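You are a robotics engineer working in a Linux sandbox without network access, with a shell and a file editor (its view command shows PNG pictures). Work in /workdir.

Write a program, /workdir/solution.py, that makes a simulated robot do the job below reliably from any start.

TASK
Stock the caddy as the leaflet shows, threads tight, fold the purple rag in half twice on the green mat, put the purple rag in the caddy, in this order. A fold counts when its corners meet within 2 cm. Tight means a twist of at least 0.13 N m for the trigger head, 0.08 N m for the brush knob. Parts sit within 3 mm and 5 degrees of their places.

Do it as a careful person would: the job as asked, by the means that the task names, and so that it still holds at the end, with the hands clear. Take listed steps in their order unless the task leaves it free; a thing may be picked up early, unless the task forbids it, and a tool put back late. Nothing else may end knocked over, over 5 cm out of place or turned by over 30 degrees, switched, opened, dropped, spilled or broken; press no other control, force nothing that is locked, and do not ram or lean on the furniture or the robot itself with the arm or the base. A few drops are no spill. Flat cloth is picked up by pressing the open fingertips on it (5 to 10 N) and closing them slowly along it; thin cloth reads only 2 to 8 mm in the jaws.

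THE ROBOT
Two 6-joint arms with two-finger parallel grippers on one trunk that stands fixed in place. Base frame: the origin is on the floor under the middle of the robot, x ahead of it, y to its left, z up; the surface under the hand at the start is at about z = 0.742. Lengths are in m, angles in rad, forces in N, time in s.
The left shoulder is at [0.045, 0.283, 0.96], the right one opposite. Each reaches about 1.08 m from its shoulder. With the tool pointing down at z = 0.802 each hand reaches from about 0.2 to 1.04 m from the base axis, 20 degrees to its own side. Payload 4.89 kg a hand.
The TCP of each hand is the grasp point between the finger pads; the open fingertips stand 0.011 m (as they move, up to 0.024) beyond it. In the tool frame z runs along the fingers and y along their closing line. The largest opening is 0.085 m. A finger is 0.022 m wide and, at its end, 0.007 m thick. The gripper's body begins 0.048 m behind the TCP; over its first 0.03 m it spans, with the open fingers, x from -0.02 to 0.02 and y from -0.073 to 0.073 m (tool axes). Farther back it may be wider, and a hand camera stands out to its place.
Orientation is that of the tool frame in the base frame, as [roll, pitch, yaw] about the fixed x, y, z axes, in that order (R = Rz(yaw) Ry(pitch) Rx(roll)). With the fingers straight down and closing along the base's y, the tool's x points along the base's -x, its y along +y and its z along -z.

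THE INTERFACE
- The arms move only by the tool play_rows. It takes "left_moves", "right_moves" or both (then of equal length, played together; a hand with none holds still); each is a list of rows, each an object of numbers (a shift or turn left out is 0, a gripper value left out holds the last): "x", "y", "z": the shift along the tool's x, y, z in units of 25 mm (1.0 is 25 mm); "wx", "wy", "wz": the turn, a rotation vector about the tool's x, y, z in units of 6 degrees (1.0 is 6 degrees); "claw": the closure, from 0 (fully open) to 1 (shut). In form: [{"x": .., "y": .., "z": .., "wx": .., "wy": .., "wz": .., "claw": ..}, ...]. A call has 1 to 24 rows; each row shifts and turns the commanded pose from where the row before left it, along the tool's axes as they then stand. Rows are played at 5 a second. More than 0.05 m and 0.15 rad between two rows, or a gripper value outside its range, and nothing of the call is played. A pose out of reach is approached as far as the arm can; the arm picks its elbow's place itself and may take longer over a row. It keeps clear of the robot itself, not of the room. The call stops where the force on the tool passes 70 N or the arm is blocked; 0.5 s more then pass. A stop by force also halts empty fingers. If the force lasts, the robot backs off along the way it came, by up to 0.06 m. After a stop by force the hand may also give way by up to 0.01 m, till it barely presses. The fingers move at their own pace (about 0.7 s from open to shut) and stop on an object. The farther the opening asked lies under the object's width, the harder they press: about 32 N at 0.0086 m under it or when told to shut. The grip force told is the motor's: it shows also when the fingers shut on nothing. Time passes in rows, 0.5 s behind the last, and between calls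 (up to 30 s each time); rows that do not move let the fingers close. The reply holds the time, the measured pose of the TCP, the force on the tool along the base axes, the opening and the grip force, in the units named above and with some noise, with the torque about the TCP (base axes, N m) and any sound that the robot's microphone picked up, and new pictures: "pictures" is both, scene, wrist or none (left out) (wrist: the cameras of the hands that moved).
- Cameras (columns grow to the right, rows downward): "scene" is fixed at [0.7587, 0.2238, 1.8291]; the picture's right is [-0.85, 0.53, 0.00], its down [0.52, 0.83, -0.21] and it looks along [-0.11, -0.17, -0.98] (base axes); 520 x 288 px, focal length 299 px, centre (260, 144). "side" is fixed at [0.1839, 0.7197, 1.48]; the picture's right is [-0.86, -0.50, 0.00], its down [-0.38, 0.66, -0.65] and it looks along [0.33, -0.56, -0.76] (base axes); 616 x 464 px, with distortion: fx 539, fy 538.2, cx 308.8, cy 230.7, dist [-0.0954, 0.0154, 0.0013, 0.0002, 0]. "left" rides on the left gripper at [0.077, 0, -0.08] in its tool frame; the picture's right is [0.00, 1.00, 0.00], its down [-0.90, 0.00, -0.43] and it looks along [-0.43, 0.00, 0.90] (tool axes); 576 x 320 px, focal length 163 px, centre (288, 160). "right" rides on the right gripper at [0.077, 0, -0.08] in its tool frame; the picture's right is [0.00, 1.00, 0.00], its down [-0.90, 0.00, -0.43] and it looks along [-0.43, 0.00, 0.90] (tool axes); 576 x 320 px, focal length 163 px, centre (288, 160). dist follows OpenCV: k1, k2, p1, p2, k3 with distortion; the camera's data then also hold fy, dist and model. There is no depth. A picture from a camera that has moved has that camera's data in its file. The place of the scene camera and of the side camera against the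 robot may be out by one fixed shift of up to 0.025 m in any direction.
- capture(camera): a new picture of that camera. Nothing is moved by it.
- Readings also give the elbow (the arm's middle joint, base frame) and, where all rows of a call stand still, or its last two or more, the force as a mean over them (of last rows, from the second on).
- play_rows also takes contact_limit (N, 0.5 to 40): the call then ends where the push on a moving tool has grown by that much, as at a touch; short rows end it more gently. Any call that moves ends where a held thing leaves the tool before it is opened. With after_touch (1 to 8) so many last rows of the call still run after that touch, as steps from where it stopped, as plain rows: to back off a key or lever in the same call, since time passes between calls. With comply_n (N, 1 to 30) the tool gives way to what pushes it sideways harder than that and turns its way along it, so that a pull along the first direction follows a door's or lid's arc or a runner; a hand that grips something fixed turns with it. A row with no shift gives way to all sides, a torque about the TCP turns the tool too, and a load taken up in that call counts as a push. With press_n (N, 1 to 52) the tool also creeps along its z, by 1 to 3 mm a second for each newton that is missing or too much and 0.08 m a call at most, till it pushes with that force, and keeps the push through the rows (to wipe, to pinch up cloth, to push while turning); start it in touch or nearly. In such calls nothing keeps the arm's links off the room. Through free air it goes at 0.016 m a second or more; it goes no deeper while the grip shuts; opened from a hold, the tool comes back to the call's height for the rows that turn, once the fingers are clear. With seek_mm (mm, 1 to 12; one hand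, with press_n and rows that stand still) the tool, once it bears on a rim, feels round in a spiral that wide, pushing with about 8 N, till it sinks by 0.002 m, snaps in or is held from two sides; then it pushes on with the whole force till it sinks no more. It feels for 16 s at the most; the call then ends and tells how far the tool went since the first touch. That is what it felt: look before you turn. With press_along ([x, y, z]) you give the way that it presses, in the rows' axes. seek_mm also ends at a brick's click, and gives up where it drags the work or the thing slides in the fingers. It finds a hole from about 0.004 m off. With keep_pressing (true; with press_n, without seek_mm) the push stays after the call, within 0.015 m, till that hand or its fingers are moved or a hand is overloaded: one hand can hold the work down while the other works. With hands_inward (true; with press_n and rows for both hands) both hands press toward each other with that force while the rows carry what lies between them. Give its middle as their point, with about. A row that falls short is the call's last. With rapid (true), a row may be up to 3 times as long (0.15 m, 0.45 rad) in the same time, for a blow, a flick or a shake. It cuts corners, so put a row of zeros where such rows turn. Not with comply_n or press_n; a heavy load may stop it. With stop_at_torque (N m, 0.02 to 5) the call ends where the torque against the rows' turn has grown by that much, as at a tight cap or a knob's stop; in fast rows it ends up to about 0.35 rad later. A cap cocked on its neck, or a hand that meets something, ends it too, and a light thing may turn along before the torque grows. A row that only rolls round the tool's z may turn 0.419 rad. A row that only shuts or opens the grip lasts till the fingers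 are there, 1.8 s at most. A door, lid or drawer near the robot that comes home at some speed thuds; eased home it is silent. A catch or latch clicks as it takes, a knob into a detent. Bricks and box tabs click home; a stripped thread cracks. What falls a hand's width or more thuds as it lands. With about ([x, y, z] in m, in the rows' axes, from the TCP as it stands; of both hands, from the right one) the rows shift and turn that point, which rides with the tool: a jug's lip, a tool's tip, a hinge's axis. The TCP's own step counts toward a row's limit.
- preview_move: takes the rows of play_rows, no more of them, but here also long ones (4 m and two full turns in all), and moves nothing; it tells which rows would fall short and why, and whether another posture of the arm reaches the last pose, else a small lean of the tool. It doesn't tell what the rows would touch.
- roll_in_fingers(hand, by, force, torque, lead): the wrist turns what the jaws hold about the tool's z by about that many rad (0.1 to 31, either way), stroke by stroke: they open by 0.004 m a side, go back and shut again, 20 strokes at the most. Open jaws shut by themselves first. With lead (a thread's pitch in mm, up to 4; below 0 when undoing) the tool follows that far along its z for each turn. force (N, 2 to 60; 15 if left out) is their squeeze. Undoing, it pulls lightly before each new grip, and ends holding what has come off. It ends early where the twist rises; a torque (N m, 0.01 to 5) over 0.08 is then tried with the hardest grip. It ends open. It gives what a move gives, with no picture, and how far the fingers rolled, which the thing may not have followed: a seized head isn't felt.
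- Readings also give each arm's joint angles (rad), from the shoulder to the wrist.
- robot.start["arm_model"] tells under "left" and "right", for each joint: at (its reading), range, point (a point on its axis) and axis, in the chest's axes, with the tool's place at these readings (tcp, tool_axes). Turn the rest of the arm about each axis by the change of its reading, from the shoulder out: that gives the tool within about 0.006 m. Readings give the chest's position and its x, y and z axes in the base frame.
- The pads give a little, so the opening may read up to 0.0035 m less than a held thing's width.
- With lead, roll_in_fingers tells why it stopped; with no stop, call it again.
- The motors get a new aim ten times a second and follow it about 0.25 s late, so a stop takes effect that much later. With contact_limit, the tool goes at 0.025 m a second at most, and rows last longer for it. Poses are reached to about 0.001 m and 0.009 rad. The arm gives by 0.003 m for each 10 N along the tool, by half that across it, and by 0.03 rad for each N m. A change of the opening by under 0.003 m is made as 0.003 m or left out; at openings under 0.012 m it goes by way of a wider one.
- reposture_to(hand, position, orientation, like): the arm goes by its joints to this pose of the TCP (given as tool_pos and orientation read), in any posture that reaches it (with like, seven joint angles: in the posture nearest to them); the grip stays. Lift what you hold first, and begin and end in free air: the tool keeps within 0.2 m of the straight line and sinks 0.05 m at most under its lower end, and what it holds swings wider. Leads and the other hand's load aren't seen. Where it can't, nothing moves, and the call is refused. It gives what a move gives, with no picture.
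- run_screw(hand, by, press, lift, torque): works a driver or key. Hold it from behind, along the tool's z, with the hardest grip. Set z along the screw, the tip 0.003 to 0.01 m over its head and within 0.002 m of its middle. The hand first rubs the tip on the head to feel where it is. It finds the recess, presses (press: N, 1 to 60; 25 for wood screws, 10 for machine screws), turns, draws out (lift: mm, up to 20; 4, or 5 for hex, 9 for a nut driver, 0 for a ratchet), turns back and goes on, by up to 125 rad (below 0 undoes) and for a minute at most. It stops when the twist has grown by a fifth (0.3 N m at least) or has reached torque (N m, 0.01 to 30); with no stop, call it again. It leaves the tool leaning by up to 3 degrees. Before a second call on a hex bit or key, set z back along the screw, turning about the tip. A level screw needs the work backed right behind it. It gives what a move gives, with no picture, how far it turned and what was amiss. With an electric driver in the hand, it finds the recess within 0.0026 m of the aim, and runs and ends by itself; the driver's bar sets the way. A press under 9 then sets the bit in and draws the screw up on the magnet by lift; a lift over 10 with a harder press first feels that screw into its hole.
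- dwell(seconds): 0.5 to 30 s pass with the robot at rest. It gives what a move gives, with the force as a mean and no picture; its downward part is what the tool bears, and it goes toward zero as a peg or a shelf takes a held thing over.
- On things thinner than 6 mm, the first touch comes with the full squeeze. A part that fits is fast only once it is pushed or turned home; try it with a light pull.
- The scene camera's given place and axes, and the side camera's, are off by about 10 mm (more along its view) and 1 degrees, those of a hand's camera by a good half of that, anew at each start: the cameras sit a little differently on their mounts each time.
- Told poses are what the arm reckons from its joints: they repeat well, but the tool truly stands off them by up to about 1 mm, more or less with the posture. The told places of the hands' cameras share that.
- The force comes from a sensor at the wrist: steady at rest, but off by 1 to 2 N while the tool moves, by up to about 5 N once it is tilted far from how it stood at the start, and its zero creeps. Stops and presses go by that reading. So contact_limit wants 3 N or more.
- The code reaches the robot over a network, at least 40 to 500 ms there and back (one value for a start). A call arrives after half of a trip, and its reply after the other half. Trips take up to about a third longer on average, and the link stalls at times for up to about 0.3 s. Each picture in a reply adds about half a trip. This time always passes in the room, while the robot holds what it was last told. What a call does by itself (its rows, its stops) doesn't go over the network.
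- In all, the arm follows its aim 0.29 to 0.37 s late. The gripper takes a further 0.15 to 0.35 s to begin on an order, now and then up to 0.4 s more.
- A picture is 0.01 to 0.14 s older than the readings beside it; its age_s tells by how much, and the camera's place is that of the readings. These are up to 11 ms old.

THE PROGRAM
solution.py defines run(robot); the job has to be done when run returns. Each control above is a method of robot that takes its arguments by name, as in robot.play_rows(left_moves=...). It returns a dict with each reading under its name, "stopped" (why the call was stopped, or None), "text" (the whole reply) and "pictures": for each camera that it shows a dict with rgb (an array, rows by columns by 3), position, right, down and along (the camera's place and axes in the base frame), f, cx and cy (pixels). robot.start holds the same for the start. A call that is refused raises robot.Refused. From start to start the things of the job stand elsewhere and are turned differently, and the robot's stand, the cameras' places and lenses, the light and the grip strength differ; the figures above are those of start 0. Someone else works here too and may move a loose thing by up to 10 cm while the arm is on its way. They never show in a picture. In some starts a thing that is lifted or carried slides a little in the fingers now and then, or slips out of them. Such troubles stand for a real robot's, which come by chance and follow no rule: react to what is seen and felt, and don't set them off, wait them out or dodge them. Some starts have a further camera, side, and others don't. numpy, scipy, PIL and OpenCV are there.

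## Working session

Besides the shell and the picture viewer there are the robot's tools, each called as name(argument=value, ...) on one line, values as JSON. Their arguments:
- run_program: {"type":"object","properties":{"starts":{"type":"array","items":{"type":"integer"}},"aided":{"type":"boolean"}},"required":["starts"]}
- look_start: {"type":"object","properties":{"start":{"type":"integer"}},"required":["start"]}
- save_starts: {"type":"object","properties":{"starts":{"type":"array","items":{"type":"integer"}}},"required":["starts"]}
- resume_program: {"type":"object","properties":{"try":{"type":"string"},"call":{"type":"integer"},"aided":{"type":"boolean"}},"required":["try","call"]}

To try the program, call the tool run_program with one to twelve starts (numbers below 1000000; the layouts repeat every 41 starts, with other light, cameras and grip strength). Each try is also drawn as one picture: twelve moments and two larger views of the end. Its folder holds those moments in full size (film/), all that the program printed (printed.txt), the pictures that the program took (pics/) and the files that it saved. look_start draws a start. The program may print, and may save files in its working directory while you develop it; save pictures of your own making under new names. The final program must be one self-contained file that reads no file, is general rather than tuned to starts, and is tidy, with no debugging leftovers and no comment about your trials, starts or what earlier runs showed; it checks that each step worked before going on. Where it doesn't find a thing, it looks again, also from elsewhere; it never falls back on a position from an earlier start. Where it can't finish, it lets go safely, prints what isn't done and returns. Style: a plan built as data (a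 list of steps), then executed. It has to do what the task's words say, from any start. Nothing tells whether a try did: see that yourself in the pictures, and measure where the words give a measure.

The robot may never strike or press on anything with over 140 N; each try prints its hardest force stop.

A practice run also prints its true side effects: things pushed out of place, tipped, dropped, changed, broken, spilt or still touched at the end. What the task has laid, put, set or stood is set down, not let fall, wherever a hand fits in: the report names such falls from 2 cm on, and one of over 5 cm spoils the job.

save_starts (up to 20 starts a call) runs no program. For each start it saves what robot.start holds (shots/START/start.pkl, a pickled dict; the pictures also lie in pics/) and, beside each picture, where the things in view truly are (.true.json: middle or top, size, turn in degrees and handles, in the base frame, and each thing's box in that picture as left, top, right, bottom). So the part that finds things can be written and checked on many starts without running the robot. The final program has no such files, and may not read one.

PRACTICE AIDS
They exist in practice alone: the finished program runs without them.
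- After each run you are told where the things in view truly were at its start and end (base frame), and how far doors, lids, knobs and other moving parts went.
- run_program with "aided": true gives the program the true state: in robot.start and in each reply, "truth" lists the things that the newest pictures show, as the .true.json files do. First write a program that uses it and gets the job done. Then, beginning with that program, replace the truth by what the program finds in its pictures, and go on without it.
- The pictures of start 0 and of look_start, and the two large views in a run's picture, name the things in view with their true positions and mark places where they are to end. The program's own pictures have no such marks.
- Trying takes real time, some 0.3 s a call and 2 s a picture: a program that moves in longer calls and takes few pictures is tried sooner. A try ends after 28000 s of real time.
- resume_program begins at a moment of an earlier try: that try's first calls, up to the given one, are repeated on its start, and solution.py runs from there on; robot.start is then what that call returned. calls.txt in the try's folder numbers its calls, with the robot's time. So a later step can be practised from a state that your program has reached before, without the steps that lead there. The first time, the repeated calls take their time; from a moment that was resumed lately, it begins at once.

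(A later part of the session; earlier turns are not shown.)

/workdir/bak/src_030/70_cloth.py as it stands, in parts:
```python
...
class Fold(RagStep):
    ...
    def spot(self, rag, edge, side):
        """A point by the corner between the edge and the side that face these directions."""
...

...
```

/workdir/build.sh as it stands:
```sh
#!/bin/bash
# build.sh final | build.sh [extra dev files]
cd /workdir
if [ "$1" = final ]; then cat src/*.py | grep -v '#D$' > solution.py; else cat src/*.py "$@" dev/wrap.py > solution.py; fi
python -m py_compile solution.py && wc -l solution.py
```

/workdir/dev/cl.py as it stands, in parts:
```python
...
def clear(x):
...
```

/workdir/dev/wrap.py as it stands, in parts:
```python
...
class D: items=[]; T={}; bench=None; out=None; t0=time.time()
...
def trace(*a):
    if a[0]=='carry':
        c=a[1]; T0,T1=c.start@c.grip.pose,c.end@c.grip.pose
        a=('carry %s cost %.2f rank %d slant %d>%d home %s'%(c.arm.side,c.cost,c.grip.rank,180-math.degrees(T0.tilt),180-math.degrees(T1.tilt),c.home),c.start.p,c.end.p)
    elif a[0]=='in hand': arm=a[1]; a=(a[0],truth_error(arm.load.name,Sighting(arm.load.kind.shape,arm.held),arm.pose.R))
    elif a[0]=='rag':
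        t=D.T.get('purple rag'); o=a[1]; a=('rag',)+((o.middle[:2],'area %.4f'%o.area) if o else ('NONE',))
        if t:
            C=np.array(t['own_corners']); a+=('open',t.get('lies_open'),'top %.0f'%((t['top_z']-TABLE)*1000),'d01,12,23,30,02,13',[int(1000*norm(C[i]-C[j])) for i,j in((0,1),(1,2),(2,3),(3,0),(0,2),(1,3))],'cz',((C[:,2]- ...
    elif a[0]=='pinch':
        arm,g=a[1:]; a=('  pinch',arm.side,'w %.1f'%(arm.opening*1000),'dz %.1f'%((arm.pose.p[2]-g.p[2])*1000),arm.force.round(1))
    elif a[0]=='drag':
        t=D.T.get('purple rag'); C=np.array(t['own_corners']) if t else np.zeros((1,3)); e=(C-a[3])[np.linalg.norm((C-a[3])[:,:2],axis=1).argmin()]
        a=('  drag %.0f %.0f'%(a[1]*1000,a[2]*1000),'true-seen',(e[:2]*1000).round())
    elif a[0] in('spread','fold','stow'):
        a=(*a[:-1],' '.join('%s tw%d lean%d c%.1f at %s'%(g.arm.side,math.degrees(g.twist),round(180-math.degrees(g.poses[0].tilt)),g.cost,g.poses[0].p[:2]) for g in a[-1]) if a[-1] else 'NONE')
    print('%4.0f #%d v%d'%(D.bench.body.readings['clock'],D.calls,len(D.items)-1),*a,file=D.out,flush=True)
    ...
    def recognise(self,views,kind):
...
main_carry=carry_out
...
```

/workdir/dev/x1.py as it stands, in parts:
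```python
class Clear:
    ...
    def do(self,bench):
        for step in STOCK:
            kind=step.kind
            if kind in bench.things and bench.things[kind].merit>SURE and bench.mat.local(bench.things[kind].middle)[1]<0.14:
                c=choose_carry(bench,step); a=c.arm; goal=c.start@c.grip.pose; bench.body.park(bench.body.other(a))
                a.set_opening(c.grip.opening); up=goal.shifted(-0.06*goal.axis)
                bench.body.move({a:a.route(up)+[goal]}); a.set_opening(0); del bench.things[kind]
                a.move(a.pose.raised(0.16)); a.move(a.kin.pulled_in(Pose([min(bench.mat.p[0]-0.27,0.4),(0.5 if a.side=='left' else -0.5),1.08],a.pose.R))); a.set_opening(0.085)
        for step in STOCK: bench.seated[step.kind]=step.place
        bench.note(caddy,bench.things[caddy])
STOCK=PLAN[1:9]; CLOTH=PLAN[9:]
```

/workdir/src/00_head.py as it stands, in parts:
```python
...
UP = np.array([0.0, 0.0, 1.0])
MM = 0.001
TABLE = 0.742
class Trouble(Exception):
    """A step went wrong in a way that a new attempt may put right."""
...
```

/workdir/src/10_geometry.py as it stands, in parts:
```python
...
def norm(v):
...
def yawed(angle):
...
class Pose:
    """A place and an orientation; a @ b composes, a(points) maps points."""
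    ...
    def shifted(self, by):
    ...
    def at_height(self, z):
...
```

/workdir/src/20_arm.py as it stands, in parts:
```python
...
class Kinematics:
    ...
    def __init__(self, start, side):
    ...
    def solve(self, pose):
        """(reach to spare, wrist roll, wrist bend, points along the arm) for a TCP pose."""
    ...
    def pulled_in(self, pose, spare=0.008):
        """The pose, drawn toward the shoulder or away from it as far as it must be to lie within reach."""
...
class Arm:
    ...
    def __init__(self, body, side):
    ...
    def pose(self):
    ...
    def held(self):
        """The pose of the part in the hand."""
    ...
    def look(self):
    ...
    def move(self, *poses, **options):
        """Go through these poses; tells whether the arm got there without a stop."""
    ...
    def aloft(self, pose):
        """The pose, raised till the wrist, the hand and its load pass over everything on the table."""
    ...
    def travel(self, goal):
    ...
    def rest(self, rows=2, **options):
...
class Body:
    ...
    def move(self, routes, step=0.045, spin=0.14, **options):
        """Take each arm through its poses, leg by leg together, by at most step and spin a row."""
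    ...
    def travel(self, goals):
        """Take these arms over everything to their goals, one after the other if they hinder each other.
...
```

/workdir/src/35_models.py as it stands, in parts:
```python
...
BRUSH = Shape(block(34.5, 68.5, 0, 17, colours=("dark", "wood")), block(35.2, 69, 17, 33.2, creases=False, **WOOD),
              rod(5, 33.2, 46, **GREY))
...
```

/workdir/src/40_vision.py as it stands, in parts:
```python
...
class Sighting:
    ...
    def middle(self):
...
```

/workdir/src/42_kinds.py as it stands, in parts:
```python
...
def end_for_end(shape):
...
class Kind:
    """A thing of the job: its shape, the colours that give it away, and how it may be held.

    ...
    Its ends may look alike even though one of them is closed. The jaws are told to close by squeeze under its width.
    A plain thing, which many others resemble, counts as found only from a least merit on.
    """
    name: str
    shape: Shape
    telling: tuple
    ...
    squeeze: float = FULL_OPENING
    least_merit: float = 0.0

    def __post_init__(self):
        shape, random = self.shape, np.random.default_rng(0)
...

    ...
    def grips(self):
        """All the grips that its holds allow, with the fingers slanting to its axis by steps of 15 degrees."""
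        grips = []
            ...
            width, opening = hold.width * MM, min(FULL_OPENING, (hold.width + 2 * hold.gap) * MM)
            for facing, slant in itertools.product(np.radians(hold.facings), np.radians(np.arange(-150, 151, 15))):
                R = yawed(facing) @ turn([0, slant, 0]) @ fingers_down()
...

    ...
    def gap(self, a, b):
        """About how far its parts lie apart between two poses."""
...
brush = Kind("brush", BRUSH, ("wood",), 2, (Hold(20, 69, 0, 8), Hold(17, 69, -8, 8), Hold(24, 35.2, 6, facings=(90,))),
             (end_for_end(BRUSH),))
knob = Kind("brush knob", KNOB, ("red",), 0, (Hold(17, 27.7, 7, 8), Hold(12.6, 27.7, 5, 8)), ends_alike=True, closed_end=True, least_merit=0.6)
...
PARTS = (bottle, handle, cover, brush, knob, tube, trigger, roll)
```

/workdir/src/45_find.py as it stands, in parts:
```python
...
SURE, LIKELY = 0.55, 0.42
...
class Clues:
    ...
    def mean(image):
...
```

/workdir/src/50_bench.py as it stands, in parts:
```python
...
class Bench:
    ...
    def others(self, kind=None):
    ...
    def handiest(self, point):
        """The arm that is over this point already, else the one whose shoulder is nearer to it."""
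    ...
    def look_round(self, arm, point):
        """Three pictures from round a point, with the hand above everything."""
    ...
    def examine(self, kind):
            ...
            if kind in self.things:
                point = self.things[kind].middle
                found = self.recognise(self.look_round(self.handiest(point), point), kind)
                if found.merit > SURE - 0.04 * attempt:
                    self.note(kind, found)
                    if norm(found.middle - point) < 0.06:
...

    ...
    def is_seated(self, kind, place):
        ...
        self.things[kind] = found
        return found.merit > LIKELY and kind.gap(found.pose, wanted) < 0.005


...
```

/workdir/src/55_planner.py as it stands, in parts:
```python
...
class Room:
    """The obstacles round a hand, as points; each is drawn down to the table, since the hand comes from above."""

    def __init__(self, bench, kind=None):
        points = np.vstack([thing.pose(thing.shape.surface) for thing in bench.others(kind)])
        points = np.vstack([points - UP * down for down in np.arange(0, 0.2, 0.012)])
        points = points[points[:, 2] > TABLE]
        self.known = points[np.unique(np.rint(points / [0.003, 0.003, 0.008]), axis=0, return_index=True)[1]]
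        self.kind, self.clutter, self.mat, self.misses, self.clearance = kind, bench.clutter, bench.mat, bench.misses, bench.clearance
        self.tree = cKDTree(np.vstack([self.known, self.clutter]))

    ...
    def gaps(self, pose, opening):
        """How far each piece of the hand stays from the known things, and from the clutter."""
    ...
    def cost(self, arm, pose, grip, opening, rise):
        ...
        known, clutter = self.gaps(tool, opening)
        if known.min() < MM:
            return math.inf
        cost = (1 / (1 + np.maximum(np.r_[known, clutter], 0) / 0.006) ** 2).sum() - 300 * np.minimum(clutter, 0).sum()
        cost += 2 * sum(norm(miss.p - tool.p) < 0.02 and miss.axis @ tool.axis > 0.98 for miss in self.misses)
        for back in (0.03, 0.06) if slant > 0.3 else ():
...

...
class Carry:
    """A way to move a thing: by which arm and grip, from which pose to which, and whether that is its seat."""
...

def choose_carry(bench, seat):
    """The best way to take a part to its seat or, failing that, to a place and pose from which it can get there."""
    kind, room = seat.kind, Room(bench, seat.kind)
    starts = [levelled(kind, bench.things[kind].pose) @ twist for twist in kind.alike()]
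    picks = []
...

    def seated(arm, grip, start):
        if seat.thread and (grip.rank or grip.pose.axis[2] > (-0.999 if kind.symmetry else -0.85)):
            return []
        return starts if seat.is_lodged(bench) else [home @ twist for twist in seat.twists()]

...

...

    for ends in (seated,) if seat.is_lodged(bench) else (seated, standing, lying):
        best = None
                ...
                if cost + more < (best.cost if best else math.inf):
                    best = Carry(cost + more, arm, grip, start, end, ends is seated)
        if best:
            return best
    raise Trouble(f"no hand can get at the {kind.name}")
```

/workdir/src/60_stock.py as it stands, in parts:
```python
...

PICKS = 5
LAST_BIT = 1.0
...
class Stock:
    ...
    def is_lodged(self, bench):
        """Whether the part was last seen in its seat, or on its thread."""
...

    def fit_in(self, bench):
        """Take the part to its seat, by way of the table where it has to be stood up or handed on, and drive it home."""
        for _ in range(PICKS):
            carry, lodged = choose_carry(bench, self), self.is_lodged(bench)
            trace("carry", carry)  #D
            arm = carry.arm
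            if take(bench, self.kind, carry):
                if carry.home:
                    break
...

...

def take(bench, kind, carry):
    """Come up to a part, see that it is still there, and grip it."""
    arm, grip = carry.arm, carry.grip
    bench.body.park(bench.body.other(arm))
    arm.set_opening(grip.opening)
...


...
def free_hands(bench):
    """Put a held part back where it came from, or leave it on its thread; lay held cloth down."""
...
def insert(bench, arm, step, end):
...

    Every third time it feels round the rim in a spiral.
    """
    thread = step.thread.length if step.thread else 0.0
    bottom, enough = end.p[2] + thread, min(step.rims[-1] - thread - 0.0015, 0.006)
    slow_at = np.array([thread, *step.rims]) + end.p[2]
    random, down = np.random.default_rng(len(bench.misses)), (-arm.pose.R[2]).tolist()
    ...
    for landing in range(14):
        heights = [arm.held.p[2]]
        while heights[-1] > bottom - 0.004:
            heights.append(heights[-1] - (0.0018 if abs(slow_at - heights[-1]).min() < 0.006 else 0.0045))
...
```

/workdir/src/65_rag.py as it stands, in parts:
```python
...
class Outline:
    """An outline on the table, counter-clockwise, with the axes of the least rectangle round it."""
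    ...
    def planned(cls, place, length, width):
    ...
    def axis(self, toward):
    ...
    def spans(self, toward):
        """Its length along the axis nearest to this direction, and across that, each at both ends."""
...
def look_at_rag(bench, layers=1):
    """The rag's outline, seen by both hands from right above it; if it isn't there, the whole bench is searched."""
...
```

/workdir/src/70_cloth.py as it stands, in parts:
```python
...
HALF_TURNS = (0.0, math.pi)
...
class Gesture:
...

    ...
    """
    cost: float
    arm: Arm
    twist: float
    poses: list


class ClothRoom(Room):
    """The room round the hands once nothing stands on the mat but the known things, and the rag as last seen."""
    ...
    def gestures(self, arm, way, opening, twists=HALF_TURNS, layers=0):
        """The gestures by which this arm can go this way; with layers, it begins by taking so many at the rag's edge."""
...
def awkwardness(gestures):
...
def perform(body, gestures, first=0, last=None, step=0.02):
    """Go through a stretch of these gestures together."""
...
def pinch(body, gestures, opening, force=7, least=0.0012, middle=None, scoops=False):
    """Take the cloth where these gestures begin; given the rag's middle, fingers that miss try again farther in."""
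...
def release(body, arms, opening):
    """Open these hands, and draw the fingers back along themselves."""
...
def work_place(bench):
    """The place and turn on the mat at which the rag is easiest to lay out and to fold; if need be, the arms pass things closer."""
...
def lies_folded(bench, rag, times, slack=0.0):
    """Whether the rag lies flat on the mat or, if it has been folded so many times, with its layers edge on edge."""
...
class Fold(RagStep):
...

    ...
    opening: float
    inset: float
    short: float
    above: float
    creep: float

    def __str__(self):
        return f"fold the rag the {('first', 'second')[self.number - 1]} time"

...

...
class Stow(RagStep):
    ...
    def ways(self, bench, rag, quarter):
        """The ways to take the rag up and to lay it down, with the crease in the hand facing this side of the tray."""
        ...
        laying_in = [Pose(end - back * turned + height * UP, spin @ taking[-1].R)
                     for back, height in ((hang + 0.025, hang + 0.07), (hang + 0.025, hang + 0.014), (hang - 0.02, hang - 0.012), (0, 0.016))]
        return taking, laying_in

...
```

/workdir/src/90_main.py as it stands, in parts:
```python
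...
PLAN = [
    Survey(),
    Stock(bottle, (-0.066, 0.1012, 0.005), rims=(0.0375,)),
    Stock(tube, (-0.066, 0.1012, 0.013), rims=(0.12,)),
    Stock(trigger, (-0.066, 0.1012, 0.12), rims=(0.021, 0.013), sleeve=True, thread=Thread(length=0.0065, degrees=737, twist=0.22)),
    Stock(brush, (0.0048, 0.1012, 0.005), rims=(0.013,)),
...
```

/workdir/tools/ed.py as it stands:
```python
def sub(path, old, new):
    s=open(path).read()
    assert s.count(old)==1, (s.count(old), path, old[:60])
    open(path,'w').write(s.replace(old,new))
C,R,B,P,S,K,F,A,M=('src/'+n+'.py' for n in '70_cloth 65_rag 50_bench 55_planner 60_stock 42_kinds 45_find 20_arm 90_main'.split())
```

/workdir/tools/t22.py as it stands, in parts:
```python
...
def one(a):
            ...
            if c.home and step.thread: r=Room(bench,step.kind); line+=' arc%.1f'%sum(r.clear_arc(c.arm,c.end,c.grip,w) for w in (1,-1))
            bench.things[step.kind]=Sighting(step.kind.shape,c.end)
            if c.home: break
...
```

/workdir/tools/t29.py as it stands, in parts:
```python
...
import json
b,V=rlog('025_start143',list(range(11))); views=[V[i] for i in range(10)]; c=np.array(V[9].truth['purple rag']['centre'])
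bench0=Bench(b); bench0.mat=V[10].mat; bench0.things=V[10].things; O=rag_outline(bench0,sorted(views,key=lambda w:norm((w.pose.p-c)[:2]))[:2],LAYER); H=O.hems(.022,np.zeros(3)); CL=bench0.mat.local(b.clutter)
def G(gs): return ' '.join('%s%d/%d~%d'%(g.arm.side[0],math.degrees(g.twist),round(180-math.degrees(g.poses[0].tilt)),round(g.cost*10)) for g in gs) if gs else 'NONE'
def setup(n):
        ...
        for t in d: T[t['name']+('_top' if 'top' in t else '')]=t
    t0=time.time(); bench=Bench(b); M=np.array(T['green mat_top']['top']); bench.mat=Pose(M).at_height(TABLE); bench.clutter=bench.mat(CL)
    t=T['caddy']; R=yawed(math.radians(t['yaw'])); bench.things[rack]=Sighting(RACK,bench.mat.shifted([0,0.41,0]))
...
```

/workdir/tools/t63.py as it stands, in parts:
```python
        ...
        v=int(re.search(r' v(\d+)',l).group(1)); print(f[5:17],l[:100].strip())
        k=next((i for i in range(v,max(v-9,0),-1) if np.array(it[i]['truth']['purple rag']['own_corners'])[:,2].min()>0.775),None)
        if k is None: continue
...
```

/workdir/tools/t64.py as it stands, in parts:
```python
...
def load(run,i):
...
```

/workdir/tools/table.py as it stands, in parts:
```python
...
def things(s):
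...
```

```bash
cd /workdir && export OMP_NUM_THREADS=1 OPENBLAS_NUM_THREADS=1 && cp -r src bak/src_036 && cat > /tmp/e2.py <<'E'
exec(open('tools/ed.py').read())
# finer slants for the brush
sub(K,'''    A plain thing, which many others resemble, counts as found only from a least merit on.
''','''    A plain thing, which many others resemble, counts as found only from a least merit on. The fingers slant to its axis by steps.
''')
sub(K,"    least_merit: float = 0.0\n","    least_merit: float = 0.0\n    slant_step: float = 15\n")
sub(K,'''"""All the grips that its holds allow, with the fingers slanting to its axis by steps of 15 degrees."""''','''"""All the grips that its holds allow."""''')
sub(K,"np.arange(-150, 151, 15)","np.arange(-150, 151, self.slant_step)")
sub(K,"(end_for_end(BRUSH),))","(end_for_end(BRUSH),), slant_step=5)")
# leeway and neighbours
sub(P,'''    def __init__(self, bench, kind=None):
''','''    def __init__(self, bench, kind=None, margin=MM):
''')
sub(P,'''        self.kind, self.clutter, self.mat, self.misses, self.clearance = kind, bench.clutter, bench.mat, bench.misses, bench.clearance
''','''        self.kind, self.margin, self.clearance = kind, margin, bench.clearance
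        self.clutter, self.mat, self.misses = bench.clutter, bench.mat, bench.misses
''')
sub(P,'''    """The obstacles round a hand, as points; each is drawn down to the table, since the hand comes from above."""
''','''    """The obstacles round a hand, as points; each is drawn down to the table, since the hand comes from above.

    A hand that holds this kind of thing keeps this margin from the others.
    """
''')
sub(P,'''        if known.min() < MM:
            return math.inf
        cost = (1 / (1 + np.maximum(np.r_[known, clutter], 0) / 0.006) ** 2).sum() - 300 * np.minimum(clutter, 0).sum()
''','''        if known.min() < self.margin:
            return math.inf
        cost = (1 / (1 + np.maximum(np.r_[known, clutter], 0) / 0.006) ** 2).sum() - 300 * np.minimum(clutter, 0).sum()
        cost += max(0.0, 1 - known.min() / MM)
''')
sub(P,'''    cost: float
    arm: Arm
    grip: Grip
''','''    cost: float
    kind: Kind
    arm: Arm
    grip: Grip
''')
sub(P,'''def choose_carry(bench, seat):
    """The best way to take a part to its seat or, failing that, to a place and pose from which it can get there."""
    kind, room = seat.kind, Room(bench, seat.kind)
''','''def choose_carry(bench, seat, kind, margin):
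    """The best way to take a part to its seat or, failing that, to a place and pose from which it can get there; None if there is none.

    Any other part than the seat's own is only moved to a free spot.
    """
    room, lodged = Room(bench, kind, margin), kind is seat.kind and seat.is_lodged(bench)
''')
sub(P,'''        if seat.thread and (grip.rank or''','''        if kind is not seat.kind or seat.thread and (grip.rank or''')
sub(P,"return starts if seat.is_lodged(bench) else","return starts if lodged else")
sub(P,"for ends in (seated,) if seat.is_lodged(bench) else","for ends in (seated,) if lodged else")
sub(P,"Carry(cost + more, arm,","Carry(cost + more, kind, arm,")
sub(P,'''    raise Trouble(f"no hand can get at the {kind.name}")
''','''    return None
''')
sub(S,'''        for _ in range(PICKS):
            carry, lodged = choose_carry(bench, self), self.is_lodged(bench)
            trace("carry", carry)  #D
            arm = carry.arm
            if take(bench, self.kind, carry):
''','''        for pick in range(PICKS):
            carry, lodged = self.next_carry(bench, pick), self.is_lodged(bench)
            trace("carry", carry)  #D
            arm = carry.arm
            if take(bench, carry):
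''')
sub(S,'''    def fit_in(self, bench):
''','''    def next_carry(self, bench, picks):
        """The way to move the part or, where it is hemmed in, a loose neighbour; where all is too narrow, the hand may brush things."""
        def distance(kind):
            return norm((bench.things[kind].middle - bench.things[self.kind].middle)[:2])

        loose = [kind for kind in PARTS if kind in bench.things and kind not in bench.seated and distance(kind) < 0.11]
        margins = (-1.5 * MM,) if picks and bench.things[self.kind].pose.tilt < 0.1 else (MM, -1.5 * MM)
        for margin, kind in itertools.product(margins, sorted(loose, key=distance)):
            carry = choose_carry(bench, self, kind, margin)
            if carry:
                return carry
        raise Trouble(f"no hand can get at the {self.kind.name}")

    def fit_in(self, bench):
''')
sub(S,'''def take(bench, kind, carry):
    """Come up to a part, see that it is still there, and grip it."""
    arm, grip = carry.arm, carry.grip
''','''def take(bench, carry):
    """Come up to a part, see that it is still there, and grip it."""
    kind, arm, grip = carry.kind, carry.arm, carry.grip
''')
sub(S,"PICKS = 5","PICKS = 6")
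# a part that sticks deep in its seat is let go
sub(S,'''    Every third time it feels round the rim in a spiral.
''','''    Every third time it feels round the rim in a spiral. A part that keeps sticking well under the lowest rim is left to settle.
''')
sub(S,'''    bottom, enough = end.p[2] + thread, min(step.rims[-1] - thread - 0.0015, 0.006)
''','''    bottom, inside = end.p[2] + thread, step.rims[-1] - thread - 0.0015
''')
sub(S,'''        heights = [arm.held.p[2]]
''','''        heights, enough = [arm.held.p[2]], min(inside, 0.014 if landing and inside > 0.03 else 0.006)
''')
# seeing
sub(B,"return found.merit > LIKELY and kind.gap(found.pose, wanted) < 0.005","return max(found.merit, found.score - 0.06) > LIKELY and kind.gap(found.pose, wanted) < 0.0055")
sub(B,'''                point = self.things[kind].middle
                found = self.recognise(self.look_round(self.handiest(point), point), kind)
                if found.merit > SURE - 0.04 * attempt:
''','''                before, point = self.things[kind], self.things[kind].middle
                found = self.recognise(self.look_round(self.handiest(point), point), kind)
                agree = attempt and found.merit > LIKELY - 0.03 and kind.gap(found.pose, before.pose) < 0.005
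                if max(found.merit, before.merit if agree else 0.0) > SURE - 0.04 * attempt:
''')
# landing as data
sub(C,'''    inset: float

    def __str__(self):
        return "put the rag in the caddy"
''','''    inset: float
    glide: tuple = ((0.025, 0.07), (0.025, 0.014), (-0.02, -0.012))

    def __str__(self):
        return "put the rag in the caddy"
''')
sub(C,'''                     for back, height in ((hang + 0.025, hang + 0.07), (hang + 0.025, hang + 0.014), (hang - 0.02, hang - 0.012), (0, 0.016))]
''','''                     for back, height in (*(hang + np.array(self.glide)), (0, 0.016))]
''')
E
python /tmp/e2.py && sed -i 's/c=choose_carry(bench,step); a=c.arm/c=choose_carry(bench,step,kind,MM); a=c.arm/' dev/x1.py && sed -i 's/c=choose_carry(bench,step)/c=step.next_carry(bench,i)/; s/bench.things\[step.kind\]=Sighting(step.kind.shape,c.end)/bench.things[c.kind]=Sighting(c.kind.shape,c.end); line+="*"*(c.kind is not step.kind)/' tools/t22.py && sed -i "s/a=('carry %s cost/a=('carry',c.kind.name,'%s cost/" dev/wrap.py && ./build.sh && timeout 200 python tools/t22.py 036_start454:65 036_start464:38 036_start469:12 036_start476:12
```

```text
2557 solution.py
036_start454:65 | brush R4.0 r1 5>5 (2s) | knob L4.5 r0 29>30 arc2.8 (4s) | handle L1.6 r0 0>0 (3s) | roll R2.4 r0 11>15 (3s) | cover L2.3 r0 16>15 (5s)
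036_start464:38 | head L1.6 r0 0>0* L4.5 r1 42>60 L2.4 r0 0>0 arc5.7 (19s) | brush L2.8 r1 10>10 (3s) | knob L4.0 r0 15>15 arc2.3 (4s) | handle R1.6 r0 0>0 (6s) | roll L1.8 r0 0>0 (6s) | cover R2.0 r0 0>0 (6s)
036_start469:12 | bottle R1.7 r0 0>0 (1s) | tube L2.2 r0 0>0 (3s) | head L2.4 r0 0>0 arc5.7 (6s) | brush R5.3 r1 10>10 (1s) | knob L4.0 r0 15>15 arc2.3 (4s) | handle L3.3 r1 6>45 (2s) | roll L1.8 r0 0>0 (5s) | cover L2.0 r0 0>0 (5s)
036_start476:12 | bottle R1.9 r0 15>15 (1s) | tube L2.2 r0 0>0 (3s) | head L2.1 r1 2>2 R4.3 r1 28>60 L2.4 r0 0>0 arc5.7 (17s) | brush L2.8 r1 10>10 (2s) | knob R3.9 r0 15>15 arc2.4 (4s) | handle L4.6 r2 22>45 R1.6 r0 0>0 (8s) | roll L1.8 r0 0>0 (6s) | cover R2.0 r0 0>0 (6s)
```

```bash
cd /workdir && export OMP_NUM_THREADS=1 OPENBLAS_NUM_THREADS=1 && cat > dev/x6.py <<'E'


LAND={'L0':((25,70),(25,14),(-20,-12)),'G1':((100,90),(100,60),(0,10),(-30,-20)),'W1':((110,90),(110,35),(0,15),(-30,-15)),
      'W2':((130,90),(130,45),(80,0),(-10,-10)),'W3':((170,90),(170,45),(100,-25),(-30,-40))}
def corners(): return np.array(D.T['purple rag']['own_corners'])
def spread_of(C): return np.linalg.norm((C[:,None]-C[None])[...,:2],axis=2).max()*1000
def variant(name,inset): return replace(PLAN[-1],glide=np.array(LAND[name])/1000,inset=inset)
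def choose_q(step,bench,rag):
    room,rated=ClothRoom(bench),[]
    for arm,quarter,twist in itertools.product(bench.body.arms,(0,1,2),HALF_TURNS):
        a,b=step.ways(bench,rag,quarter); g=room.gestures(arm,a,step.opening,[twist],4)+room.gestures(arm,b,0.055,[twist])
        if len(g)==2:
            rolls=[arm.kin.solve(x.poses[0])[1] for x in g]; gap=min(next(room.gaps(p,0.055))[2:].min() for p in g[1].poses)
            rated.append((awkwardness(g)+0.05*abs(rolls[1]-rolls[0])-20*gap,g,quarter))
    return min(rated,key=lambda r:r[0])[1:] if rated else (None,None)
def series(bench,rag,inset):
    body=bench.body; step=variant('W1',inset); g,quarter=choose_q(step,bench,rag)
    if not g: trace('NOWAY'); return False
    taking,laying_in=g; arm=taking.arm; C0=corners(); order=np.argsort(C0[:,2])
    f,e=(rag.axis(t) for t,_ in bench.folds); spin=yawed(laying_in.poses[-1].yaw-taking.poses[-1].yaw)
    def rel(C,R): return ' '.join('%d,%d'%((C[i]-C[order[1]])@R@f*1000,(C[i]-C[order[1]])@R@e*1000) for i in order[[0,2,3]])
    pinch(body,[taking],step.opening,force=10,least=0.004,scoops=True); w=arm.opening*1000; dz=(arm.pose.p[2]-taking.poses[0].p[2])*1000
    perform(body,[taking],1); arm.load.hang=0.15
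    arm.travel(arm.kin.pulled_in(arm.aloft(laying_in.poses[0]))); arm.look(); C=corners()-arm.pose([0,0,0.024])
    trace('GRIP i%d q%d %s w %.1f dz %.1f before %.0f |'%(inset*1000,quarter,arm.side[0],w,dz,spread_of(C0)),rel(C0,np.eye(3)),'| hang',[tuple(int(1000*q) for q in (C[i]@spin@f,C[i]@spin@e,C[i][2])) for i in order])
    end=laying_in.poses[-1]; turned=-spin@f; hang=rag.spans(-f)[0].mean()-(step.opening-0.011); names=list(LAND); D.n+=1
    def way(name,end,turned): return [arm.kin.pulled_in(end.shifted(-(hang+b/1000)*turned+(hang+h/1000-0.016)*UP)) for b,h in LAND[name]]+[end]
    for k in range(5):
        name=names[(k+D.n)%5]; P=way(name,end,turned); arm.move(P[0],step=0.035); arm.rest(3); arm.move(*P[1:],step=0.02); arm.look(); C=corners()
        trace('LAND',name,'k%d i%d'%(k,inset*1000),'%.0f |'%spread_of(C),rel(C,spin),'| z',((C[order,2]-TABLE)*1000).round().astype(int),'back %.0f'%((end([0,0,0.024])-C)@turned*1000).max())
        arm.move(end.shifted(-0.03*turned+0.08*UP),end.shifted(-0.05*turned+0.19*UP),step=0.03)
    back=taking.poses[-1]; home=Pose(taking.poses[0].p,back.R).at_height(end.p[2]-0.005); P=way('G1',home,-f)
    arm.travel(P[0]); arm.move(*P[1:],step=0.02); release(body,[arm],0.055); bench.rag=rag
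    return True
def cloth_test(bench):
    if main_carry(bench,[Clear()]): return []
    D.n=int(bench.things[caddy].pose.p[0]*1e6)%5; D.g=D.n%2
    while time.time()-D.t0<1150:
        try:
            bench.troubles.clear()
            if main_carry(bench,CLOTH[:3]): break
            for k in range(5):
                rag=look_at_rag(bench,4); trace('HOME %.0f'%spread_of(corners()))
                if spread_of(corners())>36 or not lies_folded(bench,rag,2,0.02) or time.time()-D.t0>1280: break
                D.g+=1
                if not series(bench,rag,(0.06,0.06,0.08,0.04)[D.g%4]): break
        except Trouble as t:
            trace('TROUBLE',t); free_hands(bench)
    return []
def dev_plan(bench):
    globals()['CAP']=1450
    c=np.array(D.T['caddy']['centre'])[:2] if 'caddy' in D.T else np.zeros(2); m=np.array(D.T['green mat_top']['top'])[:2]
    if main_carry(bench,[PLAN[0]]): return []
    c=bench.things[caddy].middle[:2]
    if any(norm(c-x)<0.004 and norm(m-y)<0.004 for x,y in (((0.57,0.212),(0.6,-0.01)),((0.481,0.249),(0.55,0.04)),((0.635,0.185),(0.65,-0.06)))):
        return main_carry(bench,STOCK)
    return cloth_test(bench)
E
./build.sh dev/x1.py dev/x6.py && cat > tools/t65.py <<'E'
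src=open('tools/t29.py').read().split('def one')[0]; exec(src)
def one(n):
    bench,rag,M,t=setup(n); P=work_place(bench); tw=-P.R[:,0]; tw2=P.R[:,1]
    bench.folds=[(tw,0),(tw2,0)]; q=Outline.planned((P@Pose([-.07,0,0])).shifted(tw2*.067),.15,.142); bench.rag=q; out='%d yaw %d'%(n,t['yaw'])
    for name in ('W1','W3'):
        g,quarter=choose_q(variant(name,.06),bench,q); out+=' | %s %s q%s %s'%(name,G(g),quarter,g and g[1].poses[1].p[:2].round(2))
    return out
from multiprocessing import Pool
for l in Pool(2).imap(one,[int(a) for a in sys.argv[1:]],1): print(l,flush=True)
E
timeout 100 python tools/t65.py 12 18 25 40 0 9 27 30 14 3
```

```text
2631 solution.py
multiprocessing.pool.RemoteTraceback: 
"""
Traceback (most recent call last):
  File "/workdir/tools/t65.py", line 6, in one
    g,quarter=choose_q(variant(name,.06),bench,q); out+=' | %s %s q%s %s'%(name,G(g),quarter,g and g[1].poses[1].p[:2].round(2))
              ^^^^^^^^
NameError: name 'choose_q' is not defined
"""

The above exception was the direct cause of the following exception:

Traceback (most recent call last):
  File "/workdir/tools/t65.py", line 9, in <module>
    for l in Pool(2).imap(one,[int(a) for a in sys.argv[1:]],1): print(l,flush=True)
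             ~~~~~~~~~~~~^^^^^^^^^^^^^^^^^^^^^^^^^^^^^^^^^^^^^^
NameError: name 'choose_q' is not defined
```

```bash
cd /workdir && cat dev/x6.py && cat dev/x1.py | head -80 && ls -la solution.py
```

```text
LAND={'L0':((25,70),(25,14),(-20,-12)),'G1':((100,90),(100,60),(0,10),(-30,-20)),'W1':((110,90),(110,35),(0,15),(-30,-15)),
      'W2':((130,90),(130,45),(80,0),(-10,-10)),'W3':((170,90),(170,45),(100,-25),(-30,-40))}
def corners(): return np.array(D.T['purple rag']['own_corners'])
def spread_of(C): return np.linalg.norm((C[:,None]-C[None])[...,:2],axis=2).max()*1000
def variant(name,inset): return replace(PLAN[-1],glide=np.array(LAND[name])/1000,inset=inset)
def choose_q(step,bench,rag):
    room,rated=ClothRoom(bench),[]
    for arm,quarter,twist in itertools.product(bench.body.arms,(0,1,2),HALF_TURNS):
        a,b=step.ways(bench,rag,quarter); g=room.gestures(arm,a,step.opening,[twist],4)+room.gestures(arm,b,0.055,[twist])
        if len(g)==2:
            rolls=[arm.kin.solve(x.poses[0])[1] for x in g]; gap=min(next(room.gaps(p,0.055))[2:].min() for p in g[1].poses)
            rated.append((awkwardness(g)+0.05*abs(rolls[1]-rolls[0])-20*gap,g,quarter))
    return min(rated,key=lambda r:r[0])[1:] if rated else (None,None)
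def series(bench,rag,inset):
    body=bench.body; step=variant('W1',inset); g,quarter=choose_q(step,bench,rag)
    if not g: trace('NOWAY'); return False
    taking,laying_in=g; arm=taking.arm; C0=corners(); order=np.argsort(C0[:,2])
    f,e=(rag.axis(t) for t,_ in bench.folds); spin=yawed(laying_in.poses[-1].yaw-taking.poses[-1].yaw)
    def rel(C,R): return ' '.join('%d,%d'%((C[i]-C[order[1]])@R@f*1000,(C[i]-C[order[1]])@R@e*1000) for i in order[[0,2,3]])
    pinch(body,[taking],step.opening,force=10,least=0.004,scoops=True); w=arm.opening*1000; dz=(arm.pose.p[2]-taking.poses[0].p[2])*1000
    perform(body,[taking],1); arm.load.hang=0.15
    arm.travel(arm.kin.pulled_in(arm.aloft(laying_in.poses[0]))); arm.look(); C=corners()-arm.pose([0,0,0.024])
    trace('GRIP i%d q%d %s w %.1f dz %.1f before %.0f |'%(inset*1000,quarter,arm.side[0],w,dz,spread_of(C0)),rel(C0,np.eye(3)),'| hang',[tuple(int(1000*q) for q in (C[i]@spin@f,C[i]@spin@e,C[i][2])) for i in order])
    end=laying_in.poses[-1]; turned=-spin@f; hang=rag.spans(-f)[0].mean()-(step.opening-0.011); names=list(LAND); D.n+=1
    def way(name,end,turned): return [arm.kin.pulled_in(end.shifted(-(hang+b/1000)*turned+(hang+h/1000-0.016)*UP)) for b,h in LAND[name]]+[end]
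    for k in range(5):
        name=names[(k+D.n)%5]; P=way(name,end,turned); arm.move(P[0],step=0.035); arm.rest(3); arm.move(*P[1:],step=0.02); arm.look(); C=corners()
        trace('LAND',name,'k%d i%d'%(k,inset*1000),'%.0f |'%spread_of(C),rel(C,spin),'| z',((C[order,2]-TABLE)*1000).round().astype(int),'back %.0f'%((end([0,0,0.024])-C)@turned*1000).max())
        arm.move(end.shifted(-0.03*turned+0.08*UP),end.shifted(-0.05*turned+0.19*UP),step=0.03)
    back=taking.poses[-1]; home=Pose(taking.poses[0].p,back.R).at_height(end.p[2]-0.005); P=way('G1',home,-f)
    arm.travel(P[0]); arm.move(*P[1:],step=0.02); release(body,[arm],0.055); bench.rag=rag
    return True
def cloth_test(bench):
    if main_carry(bench,[Clear()]): return []
    D.n=int(bench.things[caddy].pose.p[0]*1e6)%5; D.g=D.n%2
    while time.time()-D.t0<1150:
        try:
            bench.troubles.clear()
            if main_carry(bench,CLOTH[:3]): break
            for k in range(5):
                rag=look_at_rag(bench,4); trace('HOME %.0f'%spread_of(corners()))
                if spread_of(corners())>36 or not lies_folded(bench,rag,2,0.02) or time.time()-D.t0>1280: break
                D.g+=1
                if not series(bench,rag,(0.06,0.06,0.08,0.04)[D.g%4]): break
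        except Trouble as t:
            trace('TROUBLE',t); free_hands(bench)
    return []
def dev_plan(bench):
    globals()['CAP']=1450
    c=np.array(D.T['caddy']['centre'])[:2] if 'caddy' in D.T else np.zeros(2); m=np.array(D.T['green mat_top']['top'])[:2]
    if main_carry(bench,[PLAN[0]]): return []
    c=bench.things[caddy].middle[:2]
    if any(norm(c-x)<0.004 and norm(m-y)<0.004 for x,y in (((0.57,0.212),(0.6,-0.01)),((0.481,0.249),(0.55,0.04)),((0.635,0.185),(0.65,-0.06)))):
        return main_carry(bench,STOCK)
    return cloth_test(bench)


class Clear:
    def __str__(self): return "clear"
    def recover(self,bench):
        for arm in bench.body.arms: arm.load=None
    def do(self,bench):
        for step in STOCK:
            kind=step.kind
            if kind in bench.things and bench.things[kind].merit>SURE and bench.mat.local(bench.things[kind].middle)[1]<0.14:
                c=choose_carry(bench,step,kind,MM); a=c.arm; goal=c.start@c.grip.pose; bench.body.park(bench.body.other(a))
                a.set_opening(c.grip.opening); up=goal.shifted(-0.06*goal.axis)
                bench.body.move({a:a.route(up)+[goal]}); a.set_opening(0); del bench.things[kind]
                a.move(a.pose.raised(0.16)); a.move(a.kin.pulled_in(Pose([min(bench.mat.p[0]-0.27,0.4),(0.5 if a.side=='left' else -0.5),1.08],a.pose.R))); a.set_opening(0.085)
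        for step in STOCK: bench.seated[step.kind]=step.place
        bench.note(caddy,bench.things[caddy])
STOCK=PLAN[1:9]; CLOTH=PLAN[9:]
-rw-r--r-- 1 agent agent 134158 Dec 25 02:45 solution.py
```

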